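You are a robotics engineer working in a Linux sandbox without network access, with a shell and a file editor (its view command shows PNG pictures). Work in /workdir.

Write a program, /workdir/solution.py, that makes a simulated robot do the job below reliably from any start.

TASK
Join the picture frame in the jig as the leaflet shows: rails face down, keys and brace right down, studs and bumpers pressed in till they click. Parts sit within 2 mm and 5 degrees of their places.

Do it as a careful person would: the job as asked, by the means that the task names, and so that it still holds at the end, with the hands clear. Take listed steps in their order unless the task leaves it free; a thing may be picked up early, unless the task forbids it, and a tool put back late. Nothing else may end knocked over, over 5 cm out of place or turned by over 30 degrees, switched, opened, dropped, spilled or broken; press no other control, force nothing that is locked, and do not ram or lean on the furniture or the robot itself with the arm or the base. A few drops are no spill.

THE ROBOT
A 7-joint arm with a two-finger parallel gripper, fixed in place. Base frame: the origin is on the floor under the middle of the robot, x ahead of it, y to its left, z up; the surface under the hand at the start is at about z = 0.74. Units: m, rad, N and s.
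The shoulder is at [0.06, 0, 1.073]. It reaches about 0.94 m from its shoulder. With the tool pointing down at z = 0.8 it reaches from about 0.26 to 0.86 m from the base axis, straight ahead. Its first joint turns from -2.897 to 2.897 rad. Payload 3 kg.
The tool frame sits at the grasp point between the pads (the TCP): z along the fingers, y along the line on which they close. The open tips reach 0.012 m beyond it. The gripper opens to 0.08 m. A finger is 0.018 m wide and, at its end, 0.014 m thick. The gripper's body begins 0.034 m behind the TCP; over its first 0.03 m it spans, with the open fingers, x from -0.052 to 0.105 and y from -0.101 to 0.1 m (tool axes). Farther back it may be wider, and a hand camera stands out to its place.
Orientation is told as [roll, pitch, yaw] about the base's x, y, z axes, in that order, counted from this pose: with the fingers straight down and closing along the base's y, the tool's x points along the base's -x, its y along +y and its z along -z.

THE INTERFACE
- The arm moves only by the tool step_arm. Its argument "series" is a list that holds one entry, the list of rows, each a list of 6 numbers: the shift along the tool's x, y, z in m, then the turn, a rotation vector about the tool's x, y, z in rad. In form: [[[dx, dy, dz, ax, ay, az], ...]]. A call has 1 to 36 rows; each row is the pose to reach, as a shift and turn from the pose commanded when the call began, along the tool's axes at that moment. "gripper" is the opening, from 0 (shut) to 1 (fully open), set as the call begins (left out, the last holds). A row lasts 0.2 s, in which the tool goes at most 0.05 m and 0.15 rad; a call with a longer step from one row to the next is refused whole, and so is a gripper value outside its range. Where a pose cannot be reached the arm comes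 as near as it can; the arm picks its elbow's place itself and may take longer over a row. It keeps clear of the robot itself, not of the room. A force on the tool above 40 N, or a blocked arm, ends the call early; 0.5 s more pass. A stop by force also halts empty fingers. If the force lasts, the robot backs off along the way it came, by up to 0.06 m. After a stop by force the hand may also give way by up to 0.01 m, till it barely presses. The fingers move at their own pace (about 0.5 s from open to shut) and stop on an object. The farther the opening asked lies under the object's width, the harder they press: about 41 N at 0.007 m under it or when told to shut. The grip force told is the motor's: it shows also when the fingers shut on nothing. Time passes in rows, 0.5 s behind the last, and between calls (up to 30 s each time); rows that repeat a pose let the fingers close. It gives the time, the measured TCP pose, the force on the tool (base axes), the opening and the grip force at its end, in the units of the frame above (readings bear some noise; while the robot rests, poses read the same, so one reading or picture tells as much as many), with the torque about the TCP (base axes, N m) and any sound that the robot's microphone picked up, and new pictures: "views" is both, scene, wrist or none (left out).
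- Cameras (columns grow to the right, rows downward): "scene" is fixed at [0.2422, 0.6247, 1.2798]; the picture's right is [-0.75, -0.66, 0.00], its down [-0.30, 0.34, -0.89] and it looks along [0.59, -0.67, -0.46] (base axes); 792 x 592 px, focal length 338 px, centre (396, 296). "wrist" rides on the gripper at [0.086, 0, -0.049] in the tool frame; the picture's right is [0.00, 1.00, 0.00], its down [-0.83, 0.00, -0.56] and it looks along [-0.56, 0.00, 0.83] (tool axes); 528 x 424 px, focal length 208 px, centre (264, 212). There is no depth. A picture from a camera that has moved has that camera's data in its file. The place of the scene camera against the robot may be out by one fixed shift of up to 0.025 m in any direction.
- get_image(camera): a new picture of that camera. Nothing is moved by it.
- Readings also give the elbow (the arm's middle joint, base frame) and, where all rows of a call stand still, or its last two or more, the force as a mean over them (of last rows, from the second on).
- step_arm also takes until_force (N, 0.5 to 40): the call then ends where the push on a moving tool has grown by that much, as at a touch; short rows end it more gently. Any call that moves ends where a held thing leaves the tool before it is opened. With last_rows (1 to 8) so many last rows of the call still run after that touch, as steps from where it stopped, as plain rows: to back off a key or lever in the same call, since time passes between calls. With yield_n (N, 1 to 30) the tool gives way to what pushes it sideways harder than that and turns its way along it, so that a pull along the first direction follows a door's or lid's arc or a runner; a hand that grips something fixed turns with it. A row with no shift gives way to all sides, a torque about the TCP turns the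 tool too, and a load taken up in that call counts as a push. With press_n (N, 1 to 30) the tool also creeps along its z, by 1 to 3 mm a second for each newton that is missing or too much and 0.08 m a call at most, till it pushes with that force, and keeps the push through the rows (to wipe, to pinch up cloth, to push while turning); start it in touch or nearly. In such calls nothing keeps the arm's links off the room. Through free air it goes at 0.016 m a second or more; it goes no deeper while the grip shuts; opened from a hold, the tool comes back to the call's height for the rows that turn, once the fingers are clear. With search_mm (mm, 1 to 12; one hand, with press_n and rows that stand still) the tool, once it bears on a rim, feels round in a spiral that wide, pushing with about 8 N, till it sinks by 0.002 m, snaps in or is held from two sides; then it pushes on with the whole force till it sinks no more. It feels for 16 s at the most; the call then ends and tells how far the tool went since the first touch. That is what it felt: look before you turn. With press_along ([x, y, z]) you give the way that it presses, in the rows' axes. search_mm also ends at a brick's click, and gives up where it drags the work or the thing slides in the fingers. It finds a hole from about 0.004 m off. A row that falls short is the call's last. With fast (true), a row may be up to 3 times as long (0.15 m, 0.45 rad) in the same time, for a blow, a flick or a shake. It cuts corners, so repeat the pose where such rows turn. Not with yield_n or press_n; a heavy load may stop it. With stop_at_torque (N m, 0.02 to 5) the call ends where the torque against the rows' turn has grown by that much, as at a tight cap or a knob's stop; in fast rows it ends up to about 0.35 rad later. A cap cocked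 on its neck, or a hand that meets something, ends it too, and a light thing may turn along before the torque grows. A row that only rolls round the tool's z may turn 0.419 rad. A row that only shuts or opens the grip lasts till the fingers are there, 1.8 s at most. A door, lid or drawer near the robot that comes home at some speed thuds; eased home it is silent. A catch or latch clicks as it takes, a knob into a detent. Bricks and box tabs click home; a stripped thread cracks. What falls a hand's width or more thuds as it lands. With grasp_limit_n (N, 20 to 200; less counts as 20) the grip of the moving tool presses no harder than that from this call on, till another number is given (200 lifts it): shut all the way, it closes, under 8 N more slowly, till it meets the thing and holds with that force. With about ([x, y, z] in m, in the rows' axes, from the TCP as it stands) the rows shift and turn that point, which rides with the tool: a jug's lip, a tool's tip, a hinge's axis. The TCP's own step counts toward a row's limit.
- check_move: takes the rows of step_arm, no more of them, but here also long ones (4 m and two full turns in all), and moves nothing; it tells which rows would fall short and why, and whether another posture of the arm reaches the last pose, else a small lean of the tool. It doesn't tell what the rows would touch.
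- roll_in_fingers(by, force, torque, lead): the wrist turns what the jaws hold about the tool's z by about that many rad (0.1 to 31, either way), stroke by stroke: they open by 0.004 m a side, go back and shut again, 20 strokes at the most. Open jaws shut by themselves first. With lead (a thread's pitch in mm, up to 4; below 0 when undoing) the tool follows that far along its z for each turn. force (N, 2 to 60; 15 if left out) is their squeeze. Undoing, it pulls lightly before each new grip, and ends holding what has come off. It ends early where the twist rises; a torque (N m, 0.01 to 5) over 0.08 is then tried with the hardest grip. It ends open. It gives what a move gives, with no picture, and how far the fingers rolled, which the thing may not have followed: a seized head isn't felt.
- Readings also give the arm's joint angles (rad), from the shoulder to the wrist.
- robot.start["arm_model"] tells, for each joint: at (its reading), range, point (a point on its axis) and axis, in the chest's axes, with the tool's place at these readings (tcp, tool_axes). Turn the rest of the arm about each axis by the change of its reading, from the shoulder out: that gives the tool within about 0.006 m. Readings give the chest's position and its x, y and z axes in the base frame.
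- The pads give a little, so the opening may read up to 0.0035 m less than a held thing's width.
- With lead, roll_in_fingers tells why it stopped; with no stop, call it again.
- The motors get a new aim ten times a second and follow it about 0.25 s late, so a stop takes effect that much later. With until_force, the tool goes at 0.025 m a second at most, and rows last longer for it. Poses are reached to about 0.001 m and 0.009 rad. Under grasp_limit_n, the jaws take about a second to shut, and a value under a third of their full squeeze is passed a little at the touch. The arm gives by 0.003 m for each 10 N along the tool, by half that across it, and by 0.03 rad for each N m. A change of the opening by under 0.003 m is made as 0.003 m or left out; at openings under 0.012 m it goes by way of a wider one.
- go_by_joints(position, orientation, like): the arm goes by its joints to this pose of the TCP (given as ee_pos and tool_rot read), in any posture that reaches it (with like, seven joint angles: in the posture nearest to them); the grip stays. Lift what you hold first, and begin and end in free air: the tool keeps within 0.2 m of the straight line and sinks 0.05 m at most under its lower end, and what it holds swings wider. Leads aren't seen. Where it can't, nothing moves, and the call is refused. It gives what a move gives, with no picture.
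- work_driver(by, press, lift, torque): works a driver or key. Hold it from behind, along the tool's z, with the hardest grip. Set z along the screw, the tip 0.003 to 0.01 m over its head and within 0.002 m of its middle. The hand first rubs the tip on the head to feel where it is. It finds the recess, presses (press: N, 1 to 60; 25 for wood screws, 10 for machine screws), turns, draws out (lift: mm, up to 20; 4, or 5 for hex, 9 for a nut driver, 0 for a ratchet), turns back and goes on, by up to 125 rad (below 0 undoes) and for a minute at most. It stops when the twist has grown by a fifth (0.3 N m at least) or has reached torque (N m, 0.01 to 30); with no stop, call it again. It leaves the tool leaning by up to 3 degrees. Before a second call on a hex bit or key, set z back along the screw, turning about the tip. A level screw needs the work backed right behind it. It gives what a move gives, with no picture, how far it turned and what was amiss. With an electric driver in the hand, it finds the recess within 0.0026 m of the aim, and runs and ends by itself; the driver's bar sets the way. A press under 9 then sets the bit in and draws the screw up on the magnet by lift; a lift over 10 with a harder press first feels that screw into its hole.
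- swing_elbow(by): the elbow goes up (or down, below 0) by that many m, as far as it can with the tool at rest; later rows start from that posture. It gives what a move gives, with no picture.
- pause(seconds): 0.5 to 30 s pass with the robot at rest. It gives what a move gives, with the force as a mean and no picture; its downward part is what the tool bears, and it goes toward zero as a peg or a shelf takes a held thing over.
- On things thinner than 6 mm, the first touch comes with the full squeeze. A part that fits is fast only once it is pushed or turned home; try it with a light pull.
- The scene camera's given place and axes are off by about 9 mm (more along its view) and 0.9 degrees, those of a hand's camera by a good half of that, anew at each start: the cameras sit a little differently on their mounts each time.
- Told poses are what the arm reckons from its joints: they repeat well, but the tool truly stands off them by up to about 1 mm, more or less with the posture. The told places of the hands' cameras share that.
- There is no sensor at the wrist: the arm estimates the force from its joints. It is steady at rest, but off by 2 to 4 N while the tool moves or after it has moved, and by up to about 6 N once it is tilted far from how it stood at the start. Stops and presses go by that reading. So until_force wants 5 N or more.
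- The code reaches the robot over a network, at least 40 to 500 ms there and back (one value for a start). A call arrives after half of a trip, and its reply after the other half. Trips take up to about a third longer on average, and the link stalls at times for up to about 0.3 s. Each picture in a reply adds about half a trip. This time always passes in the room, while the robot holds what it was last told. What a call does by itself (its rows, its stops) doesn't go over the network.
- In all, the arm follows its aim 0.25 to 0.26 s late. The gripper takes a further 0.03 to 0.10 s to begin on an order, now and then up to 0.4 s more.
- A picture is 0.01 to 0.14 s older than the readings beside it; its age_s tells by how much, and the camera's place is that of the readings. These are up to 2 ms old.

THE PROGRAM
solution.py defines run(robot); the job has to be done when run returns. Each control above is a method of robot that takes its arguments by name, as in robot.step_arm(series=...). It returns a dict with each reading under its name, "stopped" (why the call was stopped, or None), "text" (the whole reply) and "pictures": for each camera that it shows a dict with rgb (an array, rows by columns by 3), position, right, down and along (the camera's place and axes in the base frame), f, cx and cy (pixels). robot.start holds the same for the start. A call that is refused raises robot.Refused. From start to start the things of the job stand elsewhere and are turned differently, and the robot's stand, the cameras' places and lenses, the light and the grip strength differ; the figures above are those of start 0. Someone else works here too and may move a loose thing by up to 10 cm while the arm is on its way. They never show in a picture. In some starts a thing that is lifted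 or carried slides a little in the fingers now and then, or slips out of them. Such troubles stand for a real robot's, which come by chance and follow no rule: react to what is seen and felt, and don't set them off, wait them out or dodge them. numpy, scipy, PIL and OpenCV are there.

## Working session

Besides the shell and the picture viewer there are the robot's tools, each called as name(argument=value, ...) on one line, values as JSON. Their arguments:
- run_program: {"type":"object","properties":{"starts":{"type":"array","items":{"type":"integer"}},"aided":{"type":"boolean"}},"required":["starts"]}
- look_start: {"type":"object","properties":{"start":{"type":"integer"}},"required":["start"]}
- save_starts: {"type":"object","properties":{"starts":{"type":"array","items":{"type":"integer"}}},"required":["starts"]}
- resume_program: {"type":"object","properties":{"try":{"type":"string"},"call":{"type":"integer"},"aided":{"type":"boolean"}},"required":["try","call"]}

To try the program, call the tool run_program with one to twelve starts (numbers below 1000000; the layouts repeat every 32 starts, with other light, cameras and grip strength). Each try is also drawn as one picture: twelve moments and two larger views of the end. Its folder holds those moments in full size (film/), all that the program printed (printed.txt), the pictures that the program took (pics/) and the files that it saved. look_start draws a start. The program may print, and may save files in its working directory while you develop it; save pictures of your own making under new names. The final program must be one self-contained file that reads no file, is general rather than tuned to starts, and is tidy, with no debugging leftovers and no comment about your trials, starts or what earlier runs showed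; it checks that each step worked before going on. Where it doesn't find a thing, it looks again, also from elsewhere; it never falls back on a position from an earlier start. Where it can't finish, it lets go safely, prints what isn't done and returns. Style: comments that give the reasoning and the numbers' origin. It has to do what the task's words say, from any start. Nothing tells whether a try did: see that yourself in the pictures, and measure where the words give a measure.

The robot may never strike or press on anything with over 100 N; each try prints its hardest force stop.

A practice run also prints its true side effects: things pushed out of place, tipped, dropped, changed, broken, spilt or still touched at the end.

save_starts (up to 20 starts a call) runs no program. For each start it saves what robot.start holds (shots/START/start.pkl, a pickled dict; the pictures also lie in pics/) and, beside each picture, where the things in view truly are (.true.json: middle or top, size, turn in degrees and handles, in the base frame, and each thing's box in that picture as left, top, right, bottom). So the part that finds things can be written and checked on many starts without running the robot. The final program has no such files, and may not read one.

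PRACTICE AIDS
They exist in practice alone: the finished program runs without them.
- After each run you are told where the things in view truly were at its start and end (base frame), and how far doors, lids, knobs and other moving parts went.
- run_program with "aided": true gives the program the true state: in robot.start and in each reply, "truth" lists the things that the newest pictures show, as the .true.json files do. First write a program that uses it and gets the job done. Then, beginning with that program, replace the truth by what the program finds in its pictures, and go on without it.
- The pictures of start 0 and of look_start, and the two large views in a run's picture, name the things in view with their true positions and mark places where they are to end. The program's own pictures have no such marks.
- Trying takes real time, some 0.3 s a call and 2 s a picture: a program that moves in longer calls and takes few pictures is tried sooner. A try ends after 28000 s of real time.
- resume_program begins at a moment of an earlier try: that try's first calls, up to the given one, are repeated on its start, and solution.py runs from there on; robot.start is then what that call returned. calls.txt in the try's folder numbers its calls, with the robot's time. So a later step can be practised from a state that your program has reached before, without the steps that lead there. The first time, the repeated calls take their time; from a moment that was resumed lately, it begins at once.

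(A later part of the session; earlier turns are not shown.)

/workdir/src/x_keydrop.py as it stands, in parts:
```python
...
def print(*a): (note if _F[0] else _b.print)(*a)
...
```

run_program(starts=[230,231,232,233,234,235,236,237,238,239,240,241], aided=false)

```text
start 230: the program ran to its end; ended at 621 s after 299 calls; force stops 0; side effects: none; picture: runs/058_start230/film.png
truly, at the start (base frame, m): bottom rail middle [0.635, 0.416, 0.759], turned 141.0 degrees; plain rail middle [0.625, 0.296, 0.759], turned 0.0 degrees; short rail middle [0.665, 0.221, 0.759], turned 0.0 degrees; short rail middle [0.698, -0.198, 0.759], turned 0.0 degrees; dovetail key middle [0.51, -0.415, 0.768], turned -90.0 degrees; dovetail key middle [0.56, -0.415, 0.768], turned -90.0 degrees; dovetail key middle [0.61, -0.415, 0.768], turned -90.0 degrees; dovetail key middle [0.66, -0.415, 0.768], turned -90.0 degrees; pine brace middle [0.756, -0.318, 0.756], turned 57.0 degrees; hanging stud middle [0.482, -0.233, 0.757], turned 168.0 degrees; rubber bumper middle [0.429, 0.229, 0.75], turned 23.0 degrees; hanging stud middle [0.531, -0.327, 0.757], turned 46.0 degrees; rubber bumper middle [0.515, 0.185, 0.764], turned -90.0 degrees; corner jig middle [0.605, -0.03, 0.759], turned -90.0 degrees; green work board middle [0.625, -0.03, 0.751], turned -90.0 degrees
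truly, at the end (base frame, m): bottom rail middle [0.537, -0.03, 0.771], turned -90.0 degrees; plain rail middle [0.675, -0.03, 0.771], turned 90.0 degrees; short rail middle [0.605, 0.069, 0.771], turned 180.0 degrees; short rail middle [0.606, -0.129, 0.771], turned 0.0 degrees; dovetail key middle [0.536, 0.069, 0.775], turned -135.0 degrees; dovetail key middle [0.537, -0.129, 0.775], turned -43.0 degrees; dovetail key middle [0.675, 0.069, 0.775], turned -45.0 degrees; dovetail key middle [0.675, -0.129, 0.775], turned -135.0 degrees; pine brace middle [0.606, -0.03, 0.775], turned -90.0 degrees; hanging stud middle [0.605, 0.071, 0.786], turned 50.0 degrees; rubber bumper middle [0.534, -0.092, 0.784], turned -21.0 degrees; hanging stud middle [0.606, -0.132, 0.786], turned -97.0 degrees; rubber bumper middle [0.534, 0.032, 0.784], turned -120.0 degrees; corner jig middle [0.605, -0.03, 0.759], turned -90.0 degrees; green work board middle [0.625, -0.03, 0.751], turned -90.0 degrees; joining leaflet middle [0.895, -0.03, 0.873], turned -90.0 degrees

start 231: the program ran to its end; ended at 656 s after 309 calls; force stops 0; side effects: none; picture: runs/058_start231/film.png
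truly, at the start (base frame, m): bottom rail middle [0.25, 0.775, 0.759], turned 45.0 degrees; plain rail middle [0.303, 0.722, 0.759], turned 45.0 degrees; short rail middle [0.397, 0.691, 0.759], turned -105.0 degrees; short rail middle [0.706, 0.39, 0.759], turned 45.0 degrees; dovetail key middle [0.725, 0.138, 0.768], turned -45.0 degrees; dovetail key middle [0.76, 0.173, 0.768], turned -45.0 degrees; dovetail key middle [0.795, 0.209, 0.768], turned -45.0 degrees; dovetail key middle [0.831, 0.244, 0.768], turned -45.0 degrees; pine brace middle [0.771, 0.325, 0.756], turned -45.0 degrees; hanging stud middle [0.556, 0.206, 0.752], turned -145.0 degrees; rubber bumper middle [0.232, 0.574, 0.759], turned 25.0 degrees; hanging stud middle [0.582, 0.161, 0.748], turned -172.0 degrees; rubber bumper middle [0.336, 0.472, 0.759], turned 19.0 degrees
truly, at the end (base frame, m): bottom rail middle [0.47, 0.428, 0.771], turned -45.0 degrees; plain rail middle [0.568, 0.525, 0.771], turned 134.0 degrees; short rail middle [0.45, 0.547, 0.771], turned -135.0 degrees; short rail middle [0.588, 0.405, 0.771], turned 45.0 degrees; dovetail key middle [0.4, 0.498, 0.775], turned -93.0 degrees; dovetail key middle [0.539, 0.357, 0.775], turned -3.0 degrees; dovetail key middle [0.499, 0.595, 0.775], turned 0.0 degrees; dovetail key middle [0.637, 0.454, 0.775], turned -91.0 degrees; pine brace middle [0.519, 0.477, 0.775], turned -45.0 degrees; hanging stud middle [0.448, 0.549, 0.786], turned 169.0 degrees; rubber bumper middle [0.511, 0.382, 0.784], turned 25.0 degrees; hanging stud middle [0.59, 0.403, 0.786], turned -47.0 degrees; rubber bumper middle [0.424, 0.47, 0.784], turned 19.0 degrees; corner jig middle [0.519, 0.476, 0.759], turned -45.0 degrees; green work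 board middle [0.534, 0.491, 0.751], turned -45.0 degrees; joining leaflet middle [0.725, 0.682, 0.873], turned -45.0 degrees
Trying again: the plain rail is not where it was.

start 232: the program ran to its end; ended at 629 s after 312 calls; force stops 0; side effects: none; picture: runs/058_start232/film.png
truly, at the start (base frame, m): bottom rail middle [0.25, 0.775, 0.759], turned 45.0 degrees; plain rail middle [0.303, 0.722, 0.759], turned 45.0 degrees; short rail middle [0.385, 0.697, 0.759], turned 45.0 degrees; short rail middle [0.706, 0.39, 0.759], turned 45.0 degrees; dovetail key middle [0.725, 0.138, 0.768], turned -45.0 degrees; dovetail key middle [0.76, 0.173, 0.768], turned -45.0 degrees; dovetail key middle [0.795, 0.209, 0.768], turned -45.0 degrees; dovetail key middle [0.831, 0.244, 0.768], turned -45.0 degrees; pine brace middle [0.795, 0.305, 0.756], turned -45.0 degrees; hanging stud middle [0.527, 0.198, 0.748], turned -4.0 degrees; rubber bumper middle [0.269, 0.601, 0.764], turned -45.0 degrees; hanging stud middle [0.67, 0.14, 0.757], turned 41.0 degrees; rubber bumper middle [0.296, 0.527, 0.759], turned -87.0 degrees; corner jig middle [0.52, 0.477, 0.759], turned -45.0 degrees
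truly, at the end (base frame, m): bottom rail middle [0.471, 0.429, 0.771], turned -45.0 degrees; plain rail middle [0.569, 0.527, 0.771], turned 135.0 degrees; short rail middle [0.45, 0.548, 0.771], turned -135.0 degrees; short rail middle [0.59, 0.407, 0.771], turned 45.0 degrees; dovetail key middle [0.401, 0.499, 0.775], turned -90.0 degrees; dovetail key middle [0.541, 0.359, 0.775], turned -1.0 degrees; dovetail key middle [0.499, 0.597, 0.775], turned 0.0 degrees; dovetail key middle [0.639, 0.456, 0.775], turned -91.0 degrees; pine brace middle [0.52, 0.478, 0.775], turned -45.0 degrees; hanging stud middle [0.448, 0.55, 0.786], turned 146.0 degrees; rubber bumper middle [0.513, 0.384, 0.784], turned -75.0 degrees; hanging stud middle [0.592, 0.405, 0.786], turned -53.0 degrees; rubber bumper middle [0.426, 0.471, 0.784], turned -103.0 degrees; corner jig middle [0.52, 0.477, 0.759], turned -45.0 degrees; green work board middle [0.534, 0.492, 0.751], turned -45.0 degrees; joining leaflet middle [0.725, 0.682, 0.873], turned -45.0 degrees

start 233: the program ran to its end; ended at 705 s after 308 calls; force stops 0; side effects: none; picture: runs/058_start233/film.png
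truly, at the start (base frame, m): bottom rail middle [0.285, 0.74, 0.759], turned 45.0 degrees; plain rail middle [0.312, 0.666, 0.759], turned 51.0 degrees; short rail middle [0.422, 0.643, 0.759], turned -120.0 degrees; short rail middle [0.742, 0.355, 0.759], turned 45.0 degrees; dovetail key middle [0.76, 0.103, 0.768], turned -45.0 degrees; dovetail key middle [0.795, 0.138, 0.768], turned -45.0 degrees; dovetail key middle [0.831, 0.174, 0.768], turned -45.0 degrees; dovetail key middle [0.866, 0.209, 0.768], turned -45.0 degrees; pine brace middle [0.822, 0.286, 0.756], turned -1.0 degrees; hanging stud middle [0.6, 0.133, 0.748], turned -130.0 degrees; rubber bumper middle [0.22, 0.534, 0.75], turned -116.0 degrees; hanging stud middle [0.707, 0.177, 0.757], turned 69.0 degrees; rubber bumper middle [0.302, 0.482, 0.75], turned 180.0 degrees; corner jig middle [0.555, 0.442, 0.759], turned -45.0 degrees
truly, at the end (base frame, m): bottom rail middle [0.506, 0.394, 0.771], turned -45.0 degrees; plain rail middle [0.605, 0.491, 0.771], turned 135.0 degrees; short rail middle [0.485, 0.513, 0.771], turned -135.0 degrees; short rail middle [0.625, 0.373, 0.771], turned 45.0 degrees; dovetail key middle [0.576, 0.324, 0.775], turned -1.0 degrees; dovetail key middle [0.436, 0.464, 0.775], turned -92.0 degrees; dovetail key middle [0.534, 0.561, 0.775], turned 0.0 degrees; dovetail key middle [0.675, 0.421, 0.775], turned -90.0 degrees; pine brace middle [0.555, 0.442, 0.775], turned 135.0 degrees; hanging stud middle [0.483, 0.515, 0.786], turned 113.0 degrees; rubber bumper middle [0.548, 0.349, 0.784], turned -145.0 degrees; hanging stud middle [0.627, 0.371, 0.786], turned -51.0 degrees; rubber bumper middle [0.46, 0.436, 0.784], turned 165.0 degrees; corner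 jig middle [0.555, 0.442, 0.759], turned -45.0 degrees; green work board middle [0.569, 0.456, 0.751], turned -45.0 degrees; joining leaflet middle [0.76, 0.647, 0.873], turned -45.0 degrees

start 234: the program ran to its end; ended at 671 s after 335 calls; force stops 0; side effects: none; picture: runs/058_start234/film.png
truly, at the start (base frame, m): bottom rail middle [0.675, 0.321, 0.759], turned 0.0 degrees; plain rail middle [0.675, 0.246, 0.759], turned 0.0 degrees; short rail middle [0.715, 0.171, 0.759], turned 0.0 degrees; short rail middle [0.725, -0.274, 0.759], turned 0.0 degrees; dovetail key middle [0.56, -0.465, 0.768], turned -90.0 degrees; dovetail key middle [0.61, -0.465, 0.768], turned -90.0 degrees; dovetail key middle [0.66, -0.465, 0.768], turned -90.0 degrees; dovetail key middle [0.71, -0.465, 0.768], turned -90.0 degrees; pine brace middle [0.763, -0.414, 0.756], turned -179.0 degrees; hanging stud middle [0.519, -0.321, 0.757], turned 48.0 degrees; rubber bumper middle [0.565, 0.185, 0.764], turned -90.0 degrees; hanging stud middle [0.569, -0.391, 0.757], turned -101.0 degrees; rubber bumper middle [0.485, 0.153, 0.75], turned 135.0 degrees; corner jig middle [0.655, -0.08, 0.759], turned -90.0 degrees; green work board middle [0.675, -0.08, 0.751], turned -90.0 degrees
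truly, at the end (base frame, m): bottom rail middle [0.587, -0.08, 0.771], turned -90.0 degrees; plain rail middle [0.725, -0.08, 0.771], turned 90.0 degrees; short rail middle [0.656, 0.019, 0.771], turned -180.0 degrees; short rail middle [0.656, -0.179, 0.771], turned 0.0 degrees; dovetail key middle [0.587, -0.179, 0.775], turned -43.0 degrees; dovetail key middle [0.586, 0.019, 0.775], turned -135.0 degrees; dovetail key middle [0.725, 0.019, 0.775], turned -45.0 degrees; dovetail key middle [0.725, -0.178, 0.775], turned 45.0 degrees; pine brace middle [0.656, -0.08, 0.775], turned 90.0 degrees; hanging stud middle [0.656, 0.022, 0.786], turned 52.0 degrees; rubber bumper middle [0.584, -0.142, 0.784], turned -120.0 degrees; hanging stud middle [0.656, -0.181, 0.786], turned -63.0 degrees; rubber bumper middle [0.584, -0.018, 0.784], turned 119.0 degrees; corner jig middle [0.655, -0.08, 0.759], turned -90.0 degrees; green work board middle [0.675, -0.08, 0.751], turned -90.0 degrees; joining leaflet middle [0.948, -0.078, 0.873], turned -89.0 degrees
Trying again: the part slipped out of the fingers.

start 235: the program ran to its end; ended at 670 s after 296 calls; force stops 0; side effects: none; picture: runs/058_start235/film.png
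truly, at the start (base frame, m): bottom rail middle [0.677, 0.403, 0.759], turned -168.0 degrees; plain rail middle [0.675, 0.296, 0.759], turned 0.0 degrees; short rail middle [0.703, 0.202, 0.759], turned 169.0 degrees; short rail middle [0.725, -0.224, 0.759], turned 0.0 degrees; dovetail key middle [0.56, -0.415, 0.768], turned -90.0 degrees; dovetail key middle [0.61, -0.415, 0.768], turned -90.0 degrees; dovetail key middle [0.66, -0.415, 0.768], turned -90.0 degrees; dovetail key middle [0.71, -0.415, 0.768], turned -90.0 degrees; pine brace middle [0.725, -0.315, 0.756], turned -90.0 degrees; hanging stud middle [0.48, -0.191, 0.748], turned -163.0 degrees; rubber bumper middle [0.565, 0.235, 0.764], turned -90.0 degrees; hanging stud middle [0.53, -0.283, 0.757], turned 177.0 degrees; rubber bumper middle [0.53, 0.175, 0.758], turned -86.0 degrees; corner jig middle [0.655, -0.03, 0.759], turned -90.0 degrees
truly, at the end (base frame, m): bottom rail middle [0.587, -0.03, 0.771], turned -90.0 degrees; plain rail middle [0.725, -0.03, 0.771], turned 90.0 degrees; short rail middle [0.655, 0.069, 0.771], turned 180.0 degrees; short rail middle [0.655, -0.13, 0.771], turned 0.0 degrees; dovetail key middle [0.586, -0.13, 0.775], turned -45.0 degrees; dovetail key middle [0.586, 0.069, 0.775], turned -135.0 degrees; dovetail key middle [0.725, 0.068, 0.775], turned -45.0 degrees; dovetail key middle [0.724, -0.13, 0.775], turned -135.0 degrees; pine brace middle [0.655, -0.031, 0.775], turned -90.0 degrees; hanging stud middle [0.655, 0.071, 0.786], turned 53.0 degrees; rubber bumper middle [0.584, -0.092, 0.784], turned -135.0 degrees; hanging stud middle [0.655, -0.132, 0.786], turned -80.0 degrees; rubber bumper middle [0.584, 0.032, 0.784], turned 146.0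 degrees; corner jig middle [0.655, -0.03, 0.759], turned -90.0 degrees; green work board middle [0.675, -0.03, 0.751], turned -90.0 degrees; joining leaflet middle [0.949, -0.029, 0.873], turned -90.0 degrees

start 236: the program ran to its end; ended at 699 s after 327 calls; force stops 1, the hardest at 40 N; side effects: none; picture: runs/058_start236/film.png
truly, at the start (base frame, m): bottom rail middle [0.625, 0.421, 0.759], turned 0.0 degrees; plain rail middle [0.625, 0.346, 0.759], turned 0.0 degrees; short rail middle [0.665, 0.271, 0.759], turned 0.0 degrees; short rail middle [0.675, -0.174, 0.759], turned 0.0 degrees; dovetail key middle [0.51, -0.365, 0.768], turned -90.0 degrees; dovetail key middle [0.56, -0.365, 0.768], turned -90.0 degrees; dovetail key middle [0.61, -0.365, 0.768], turned -90.0 degrees; dovetail key middle [0.66, -0.365, 0.768], turned -90.0 degrees; pine brace middle [0.675, -0.265, 0.756], turned -90.0 degrees; hanging stud middle [0.406, -0.161, 0.748], turned 170.0 degrees; rubber bumper middle [0.45, 0.209, 0.75], turned -93.0 degrees; hanging stud middle [0.445, -0.29, 0.752], turned 145.0 degrees; rubber bumper middle [0.428, 0.147, 0.75], turned 7.0 degrees; corner jig middle [0.605, 0.02, 0.759], turned -90.0 degrees; green work board middle [0.625, 0.02, 0.751], turned -90.0 degrees
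truly, at the end (base frame, m): bottom rail middle [0.536, 0.02, 0.771], turned -90.0 degrees; plain rail middle [0.674, 0.02, 0.771], turned 90.0 degrees; short rail middle [0.605, 0.119, 0.771], turned 180.0 degrees; short rail middle [0.605, -0.079, 0.771], turned 0.0 degrees; dovetail key middle [0.536, 0.119, 0.775], turned -134.0 degrees; dovetail key middle [0.537, -0.079, 0.775], turned -45.0 degrees; dovetail key middle [0.674, 0.12, 0.775], turned -44.0 degrees; dovetail key middle [0.674, -0.079, 0.775], turned -135.0 degrees; pine brace middle [0.605, 0.02, 0.775], turned -90.0 degrees; hanging stud middle [0.605, 0.122, 0.786], turned -43.0 degrees; rubber bumper middle [0.534, 0.082, 0.784], turned -108.0 degrees; hanging stud middle [0.605, -0.082, 0.786], turned -64.0 degrees; rubber bumper middle [0.534, -0.042, 0.784], turned -26.0 degrees; corner jig middle [0.605, 0.02, 0.759], turned -90.0 degrees; green work board middle [0.625, 0.02, 0.751], turned -90.0 degrees; joining leaflet middle [0.895, 0.02, 0.873], turned -90.0 degrees

start 237: the program ran to its end; ended at 716 s after 323 calls; force stops 0; side effects: none; picture: runs/058_start237/film.png
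truly, at the start (base frame, m): bottom rail middle [0.625, 0.421, 0.759], turned 0.0 degrees; plain rail middle [0.625, 0.346, 0.759], turned 0.0 degrees; short rail middle [0.665, 0.271, 0.759], turned 0.0 degrees; short rail middle [0.699, -0.177, 0.759], turned 12.0 degrees; dovetail key middle [0.51, -0.365, 0.768], turned -90.0 degrees; dovetail key middle [0.56, -0.365, 0.768], turned -90.0 degrees; dovetail key middle [0.61, -0.365, 0.768], turned -90.0 degrees; dovetail key middle [0.66, -0.365, 0.768], turned -90.0 degrees; pine brace middle [0.77, -0.315, 0.756], turned -57.0 degrees; hanging stud middle [0.515, -0.19, 0.766], turned -90.0 degrees; rubber bumper middle [0.532, 0.195, 0.759], turned 82.0 degrees; hanging stud middle [0.515, -0.24, 0.766], turned -90.0 degrees; rubber bumper middle [0.473, 0.13, 0.759], turned 106.0 degrees; corner jig middle [0.605, 0.02, 0.759], turned -90.0 degrees; green work board middle [0.625, 0.02, 0.751], turned -90.0 degrees
truly, at the end (base frame, m): bottom rail middle [0.536, 0.019, 0.771], turned -90.0 degrees; plain rail middle [0.674, 0.02, 0.771], turned 90.0 degrees; short rail middle [0.605, 0.119, 0.771], turned 180.0 degrees; short rail middle [0.605, -0.079, 0.771], turned 0.0 degrees; dovetail key middle [0.536, 0.119, 0.775], turned -135.0 degrees; dovetail key middle [0.536, -0.08, 0.775], turned -43.0 degrees; dovetail key middle [0.674, 0.119, 0.775], turned -45.0 degrees; dovetail key middle [0.674, -0.08, 0.775], turned -135.0 degrees; pine brace middle [0.605, 0.02, 0.775], turned -90.0 degrees; hanging stud middle [0.605, 0.121, 0.786], turned -70.0 degrees; rubber bumper middle [0.534, -0.043, 0.784], turned 7.0 degrees; hanging stud middle [0.605, -0.082, 0.786], turned -60.0 degrees;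 rubber bumper middle [0.534, 0.081, 0.784], turned 121.0 degrees; corner jig middle [0.605, 0.02, 0.759], turned -90.0 degrees; green work board middle [0.625, 0.02, 0.751], turned -90.0 degrees; joining leaflet middle [0.899, 0.062, 0.873], turned -91.0 degrees
Trying again: the part slipped out of the fingers.

start 238: the program ran to its end; ended at 623 s after 294 calls; force stops 0; side effects: none; picture: runs/058_start238/film.png
truly, at the start (base frame, m): bottom rail middle [0.621, 0.291, 0.759], turned -165.0 degrees; plain rail middle [0.625, 0.196, 0.759], turned 0.0 degrees; short rail middle [0.665, 0.121, 0.759], turned 0.0 degrees; short rail middle [0.675, -0.324, 0.759], turned 0.0 degrees; dovetail key middle [0.51, -0.515, 0.768], turned -90.0 degrees; dovetail key middle [0.56, -0.515, 0.768], turned -90.0 degrees; dovetail key middle [0.61, -0.515, 0.768], turned -90.0 degrees; dovetail key middle [0.66, -0.515, 0.768], turned -90.0 degrees; pine brace middle [0.714, -0.425, 0.756], turned 77.0 degrees; hanging stud middle [0.482, -0.338, 0.757], turned 157.0 degrees; rubber bumper middle [0.416, 0.126, 0.75], turned -25.0 degrees; hanging stud middle [0.442, -0.436, 0.748], turned -83.0 degrees; rubber bumper middle [0.421, 0.047, 0.75], turned 27.0 degrees; corner jig middle [0.605, -0.13, 0.759], turned -90.0 degrees; green work board middle [0.625, -0.13, 0.751], turned -90.0 degrees
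truly, at the end (base frame, m): bottom rail middle [0.536, -0.129, 0.771], turned -90.0 degrees; plain rail middle [0.675, -0.13, 0.771], turned 90.0 degrees; short rail middle [0.606, -0.031, 0.771], turned 180.0 degrees; short rail middle [0.605, -0.229, 0.771], turned 0.0 degrees; dovetail key middle [0.537, -0.03, 0.775], turned -137.0 degrees; dovetail key middle [0.536, -0.229, 0.775], turned -45.0 degrees; dovetail key middle [0.675, -0.031, 0.775], turned -45.0 degrees; dovetail key middle [0.674, -0.229, 0.775], turned -137.0 degrees; pine brace middle [0.605, -0.129, 0.775], turned 90.0 degrees; hanging stud middle [0.606, -0.028, 0.786], turned 52.0 degrees; rubber bumper middle [0.534, -0.191, 0.784], turned -55.0 degrees; hanging stud middle [0.605, -0.231, 0.786], turned -113.0 degrees; rubber bumper middle [0.534, -0.067, 0.784], turned 13.0 degrees; corner jig middle [0.605, -0.13, 0.759], turned -90.0 degrees; green work board middle [0.625, -0.13, 0.751], turned -90.0 degrees; joining leaflet middle [0.895, -0.13, 0.873], turned -90.0 degrees

start 239: the program ran to its end; ended at 702 s after 320 calls; force stops 0; side effects: none; picture: runs/058_start239/film.png
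truly, at the start (base frame, m): bottom rail middle [0.68, 0.391, 0.759], turned 170.0 degrees; plain rail middle [0.675, 0.296, 0.759], turned 0.0 degrees; short rail middle [0.714, 0.227, 0.759], turned -170.0 degrees; short rail middle [0.725, -0.224, 0.759], turned 0.0 degrees; dovetail key middle [0.56, -0.415, 0.768], turned -90.0 degrees; dovetail key middle [0.61, -0.415, 0.768], turned -90.0 degrees; dovetail key middle [0.66, -0.415, 0.768], turned -90.0 degrees; dovetail key middle [0.71, -0.415, 0.768], turned -90.0 degrees; pine brace middle [0.823, -0.309, 0.756], turned 133.0 degrees; hanging stud middle [0.565, -0.24, 0.766], turned -90.0 degrees; rubber bumper middle [0.523, 0.186, 0.759], turned 31.0 degrees; hanging stud middle [0.542, -0.316, 0.757], turned -173.0 degrees; rubber bumper middle [0.573, 0.128, 0.759], turned -168.0 degrees; corner jig middle [0.655, -0.03, 0.759], turned -90.0 degrees; green work board middle [0.675, -0.03, 0.751], turned -90.0 degrees
truly, at the end (base frame, m): bottom rail middle [0.587, -0.031, 0.771], turned -90.0 degrees; plain rail middle [0.725, -0.03, 0.771], turned 90.0 degrees; short rail middle [0.655, 0.069, 0.771], turned -180.0 degrees; short rail middle [0.656, -0.129, 0.771], turned 0.0 degrees; dovetail key middle [0.587, -0.129, 0.775], turned -43.0 degrees; dovetail key middle [0.586, 0.069, 0.775], turned -134.0 degrees; dovetail key middle [0.725, 0.069, 0.775], turned -46.0 degrees; dovetail key middle [0.725, -0.13, 0.775], turned -135.0 degrees; pine brace middle [0.655, -0.031, 0.775], turned -90.0 degrees; hanging stud middle [0.655, 0.072, 0.786], turned -46.0 degrees; rubber bumper middle [0.584, -0.093, 0.784], turned 14.0 degrees; hanging stud middle [0.656, -0.132, 0.786], turned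 -67.0 degrees; rubber bumper middle [0.584, 0.031, 0.784], turned 133.0 degrees; corner jig middle [0.655, -0.03, 0.759], turned -90.0 degrees; green work board middle [0.675, -0.03, 0.751], turned -90.0 degrees; joining leaflet middle [0.945, -0.03, 0.873], turned -90.0 degrees
Trying again: the part slipped out of the fingers.

start 240: the program ran to its end; ended at 692 s after 331 calls; force stops 0; side effects: none; picture: runs/058_start240/film.png
truly, at the start (base frame, m): bottom rail middle [0.215, 0.81, 0.759], turned 45.0 degrees; plain rail middle [0.268, 0.757, 0.759], turned 45.0 degrees; short rail middle [0.349, 0.733, 0.759], turned 45.0 degrees; short rail middle [0.671, 0.425, 0.759], turned 45.0 degrees; dovetail key middle [0.689, 0.174, 0.768], turned -45.0 degrees; dovetail key middle [0.725, 0.209, 0.768], turned -45.0 degrees; dovetail key middle [0.76, 0.244, 0.768], turned -45.0 degrees; dovetail key middle [0.795, 0.28, 0.768], turned -45.0 degrees; pine brace middle [0.735, 0.361, 0.756], turned -45.0 degrees; hanging stud middle [0.548, 0.248, 0.757], turned 66.0 degrees; rubber bumper middle [0.194, 0.569, 0.75], turned -113.0 degrees; hanging stud middle [0.646, 0.156, 0.757], turned 176.0 degrees; rubber bumper middle [0.277, 0.502, 0.75], turned 39.0 degrees
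truly, at the end (base frame, m): bottom rail middle [0.435, 0.464, 0.771], turned -45.0 degrees; plain rail middle [0.533, 0.563, 0.771], turned 135.0 degrees; short rail middle [0.414, 0.583, 0.771], turned -135.0 degrees; short rail middle [0.555, 0.443, 0.771], turned 45.0 degrees; dovetail key middle [0.365, 0.534, 0.775], turned -90.0 degrees; dovetail key middle [0.506, 0.394, 0.775], turned 0.0 degrees; dovetail key middle [0.463, 0.632, 0.775], turned -177.0 degrees; dovetail key middle [0.603, 0.492, 0.775], turned -88.0 degrees; pine brace middle [0.484, 0.513, 0.775], turned -45.0 degrees; hanging stud middle [0.412, 0.585, 0.786], turned 133.0 degrees; rubber bumper middle [0.478, 0.419, 0.784], turned -144.0 degrees; hanging stud middle [0.556, 0.441, 0.786], turned -40.0 degrees; rubber bumper middle [0.39, 0.506, 0.784], turned 25.0 degrees; corner jig middle [0.484, 0.513, 0.759], turned -45.0 degrees; green work board middle [0.498, 0.527, 0.751], turned -45.0 degrees; joining leaflet middle [0.689, 0.718, 0.873], turned -45.0 degrees
Trying again: the part slipped out of the fingers.
Trying again: the part slipped out of the fingers.

start 241: the program ran to its end; ended at 755 s after 361 calls; force stops 0; side effects: none; picture: runs/058_start241/film.png
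truly, at the start (base frame, m): bottom rail middle [0.18, 0.846, 0.759], turned 45.0 degrees; plain rail middle [0.233, 0.793, 0.759], turned 45.0 degrees; short rail middle [0.314, 0.768, 0.759], turned 45.0 degrees; short rail middle [0.636, 0.46, 0.759], turned 45.0 degrees; dovetail key middle [0.654, 0.209, 0.768], turned -45.0 degrees; dovetail key middle [0.689, 0.244, 0.768], turned -45.0 degrees; dovetail key middle [0.725, 0.279, 0.768], turned -45.0 degrees; dovetail key middle [0.76, 0.315, 0.768], turned -45.0 degrees; pine brace middle [0.732, 0.424, 0.756], turned -57.0 degrees; hanging stud middle [0.516, 0.306, 0.757], turned -111.0 degrees; rubber bumper middle [0.195, 0.636, 0.759], turned 16.0 degrees; hanging stud middle [0.596, 0.318, 0.757], turned -21.0 degrees; rubber bumper middle [0.231, 0.601, 0.759], turned 144.0 degrees; corner jig middle [0.449, 0.548, 0.759], turned -45.0 degrees; green work board middle [0.463, 0.562, 0.751], turned -45.0 degrees
truly, at the end (base frame, m): bottom rail middle [0.4, 0.499, 0.771], turned -45.0 degrees; plain rail middle [0.498, 0.597, 0.771], turned 135.0 degrees; short rail middle [0.379, 0.618, 0.771], turned -135.0 degrees; short rail middle [0.519, 0.478, 0.771], turned 45.0 degrees; dovetail key middle [0.47, 0.429, 0.775], turned 2.0 degrees; dovetail key middle [0.33, 0.57, 0.775], turned -90.0 degrees; dovetail key middle [0.428, 0.667, 0.775], turned 3.0 degrees; dovetail key middle [0.568, 0.527, 0.775], turned -90.0 degrees; pine brace middle [0.449, 0.548, 0.775], turned -45.0 degrees; hanging stud middle [0.377, 0.62, 0.786], turned 159.0 degrees; rubber bumper middle [0.442, 0.454, 0.784], turned 121.0 degrees; hanging stud middle [0.521, 0.477, 0.786], turned -38.0 degrees; rubber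 bumper middle [0.355, 0.541, 0.784], turned 129.0 degrees; corner jig middle [0.449, 0.548, 0.759], turned -45.0 degrees; green work board middle [0.463, 0.562, 0.751], turned -45.0 degrees; joining leaflet middle [0.654, 0.753, 0.873], turned -45.0 degrees
Trying again: the plain rail is not where it was.
Trying again: the part slipped out of the fingers.
Trying again: the part slipped out of the fingers.
Trying again: the part slipped out of the fingers.
```

```bash
cd /workdir && cp solution.py solution_final_v4.py && ls runs/058_start237 runs/058_start237/film && cat > /tmp/chk.py <<'E'
import numpy as np
# per start: jig(x,y,yaw); 4 rails, 4 keys, brace (x,y,z,yaw); 2 studs, 2 bumpers (x,y,z)   [mm, from the run's reply]
D = {
230: "605 -30 -90|537 -30 771 -90,675 -30 771 90,605 69 771 180,606 -129 771 0|536 69 775 -135,537 -129 775 -43,675 69 775 -45,675 -129 775 -135|606 -30 775 -90|605 71 786,606 -132 786|534 -92 784,534 32 784",
231: "519 476 -45|470 428 771 -45,568 525 771 134,450 547 771 -135,588 405 771 45|400 498 775 -93,539 357 775 -3,499 595 775 0,637 454 775 -91|519 477 775 -45|448 549 786,590 403 786|511 382 784,424 470 784",
232: "520 477 -45|471 429 771 -45,569 527 771 135,450 548 771 -135,590 407 771 45|401 499 775 -90,541 359 775 -1,499 597 775 0,639 456 775 -91|520 478 775 -45|448 550 786,592 405 786|513 384 784,426 471 784",
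233: "555 442 -45|506 394 771 -45,605 491 771 135,485 513 771 -135,625 373 771 45|576 324 775 -1,436 464 775 -92,534 561 775 0,675 421 775 -90|555 442 775 135|483 515 786,627 371 786|548 349 784,460 436 784",
234: "655 -80 -90|587 -80 771 -90,725 -80 771 90,656 19 771 -180,656 -179 771 0|587 -179 775 -43,586 19 775 -135,725 19 775 -45,725 -178 775 45|656 -80 775 90|656 22 786,656 -181 786|584 -142 784,584 -18 784",
235: "655 -30 -90|587 -30 771 -90,725 -30 771 90,655 69 771 180,655 -130 771 0|586 -130 775 -45,586 69 775 -135,725 68 775 -45,724 -130 775 -135|655 -31 775 -90|655 71 786,655 -132 786|584 -92 784,584 32 784",
236: "605 20 -90|536 20 771 -90,674 20 771 90,605 119 771 180,605 -79 771 0|536 119 775 -134,537 -79 775 -45,674 120 775 -44,674 -79 775 -135|605 20 775 -90|605 122 786,605 -82 786|534 82 784,534 -42 784",
237: "605 20 -90|536 19 771 -90,674 20 771 90,605 119 771 180,605 -79 771 0|536 119 775 -135,536 -80 775 -43,674 119 775 -45,674 -80 775 -135|605 20 775 -90|605 121 786,605 -82 786|534 -43 784,534 81 784",
238: "605 -130 -90|536 -129 771 -90,675 -130 771 90,606 -31 771 180,605 -229 771 0|537 -30 775 -137,536 -229 775 -45,675 -31 775 -45,674 -229 775 -137|605 -129 775 90|606 -28 786,605 -231 786|534 -191 784,534 -67 784",
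239: "655 -30 -90|587 -31 771 -90,725 -30 771 90,655 69 771 -180,656 -129 771 0|587 -129 775 -43,586 69 775 -134,725 69 775 -46,725 -130 775 -135|655 -31 775 -90|655 72 786,656 -132 786|584 -93 784,584 31 784",
240: "484 513 -45|435 464 771 -45,533 563 771 135,414 583 771 -135,555 443 771 45|365 534 775 -90,506 394 775 0,463 632 775 -177,603 492 775 -88|484 513 775 -45|412 585 786,556 441 786|478 419 784,390 506 784",
241: "449 548 -45|400 499 771 -45,498 597 771 135,379 618 771 -135,519 478 771 45|470 429 775 2,330 570 775 -90,428 667 775 3,568 527 775 -90|449 548 775 -45|377 620 786,521 477 786|442 454 784,355 541 784",
}
P = [[(0,-69),(0,69),(99,0),(-99,0)], [(a*99,b*69) for a in (1,-1) for b in (1,-1)], [(0,0)], [(101.5,0),(-101.5,0)], [(62,-71.5),(-62,-71.5)]]
Z = [771,775,775,786,784]
for s, t in D.items():
    g = [[list(map(float, p.split())) for p in grp.split(',')] for grp in t.split('|')]
    jx, jy, ja = g[0][0]; a = np.radians(ja); R = np.array([[np.cos(a), np.sin(a)], [-np.sin(a), np.cos(a)]])
    d = ang = dz = 0
    for k, grp in enumerate(g[1:]):
        for p in grp:
            q = R @ (p[0]-jx, p[1]-jy); d = max(d, np.linalg.norm(np.array(P[k]) - q, axis=1).min()); dz = max(dz, abs(p[2]-Z[k]))
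            if len(p) > 3: ang = max(ang, abs((p[3]-ja+(0 if k == 1 else 45)) % 90 - 45))
    print(s, 'worst %.1f mm, dz %.0f mm, %.0f deg' % (d, dz, ang))
E
python3 /tmp/chk.py; grep -n -i -E "stop|force" runs/058_start236/calls.txt | grep -i -E "40|above" | head; ls shots | head -50 | tr '\n' ' '; grep -h -o '"name": "joining leaflet"[^}]*' shots/13/pics/*.true.json shots/13/*.true.json 2>/dev/null | head -3
```

```text
runs/058_start237:
calls.txt
film
film.png
pics
printed.txt
solution.py

runs/058_start237/film:
00_0s.png
01_28s.png
02_86s.png
03_109s.png
04_138s.png
05_177s.png
06_246s.png
07_304s.png
08_377s.png
09_467s.png
10_643s.png
11_716s.png
230 worst 1.1 mm, dz 0 mm, 2 deg
231 worst 1.5 mm, dz 0 mm, 3 deg
232 worst 1.4 mm, dz 0 mm, 1 deg
233 worst 1.4 mm, dz 0 mm, 2 deg
234 worst 1.4 mm, dz 0 mm, 2 deg
235 worst 1.4 mm, dz 0 mm, 0 deg
236 worst 1.0 mm, dz 0 mm, 1 deg
237 worst 1.1 mm, dz 0 mm, 2 deg
238 worst 1.4 mm, dz 0 mm, 2 deg
239 worst 1.4 mm, dz 0 mm, 2 deg
240 worst 1.2 mm, dz 0 mm, 3 deg
241 worst 0.8 mm, dz 0 mm, 3 deg
0 1 10 11 12 13 14 15 16 17 18 19 2 20 21 22 23 24 25 26 27 28 29 3 30 31 4 5 6 7 8 9 
```

View /workdir/runs/058_start237/film.png

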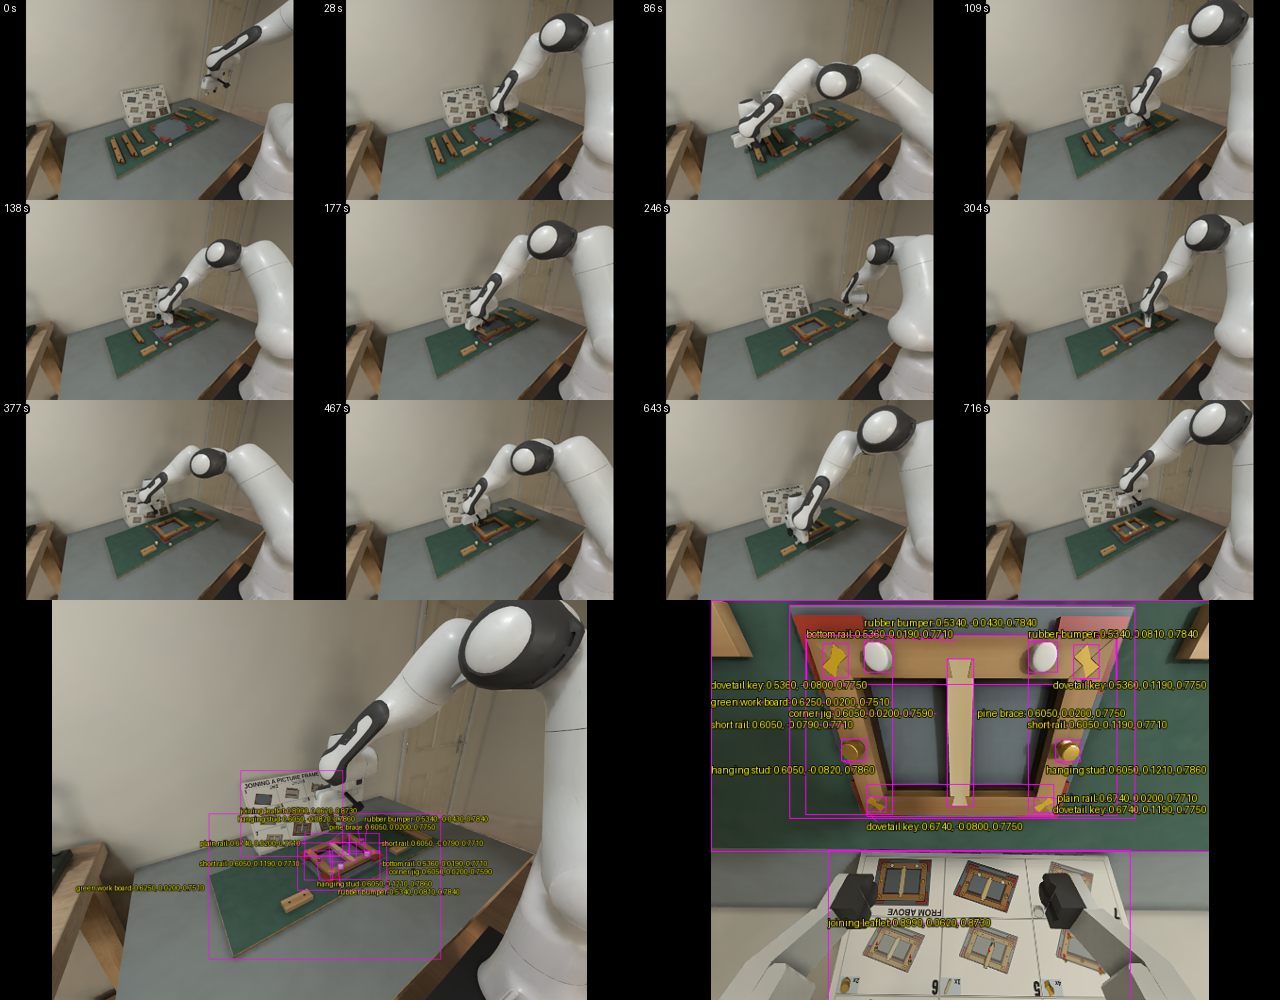

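```bash
cd /workdir && python3 - <<'E'
import cv2, numpy as np
a = cv2.imread('runs/058_start237/film/00_0s.png', 0); b = cv2.imread('runs/058_start237/film/11_716s.png', 0)
s = a.shape[1] / 268
x0, x1, y0, y1 = [int(v * s) for v in (93, 122, 86, 116)]
r = cv2.matchTemplate(b[y0-20:y1+20, x0-20:x1+20], a[y0:y1, x0:x1], cv2.TM_CCOEFF_NORMED)
_, m, _, p = cv2.minMaxLoc(r); print('leaflet shift px', p[0]-20, p[1]-20, 'match %.2f' % m, a.shape)
E
cmp solution.py runs/058_start241/solution.py && echo same; cat runs/058_start2*/printed.txt | sort | uniq -c
```

```text
leaflet shift px 0 0 match 0.97 (400, 640)
same
      8 Trying again: the part slipped out of the fingers.
      2 Trying again: the plain rail is not where it was.
```

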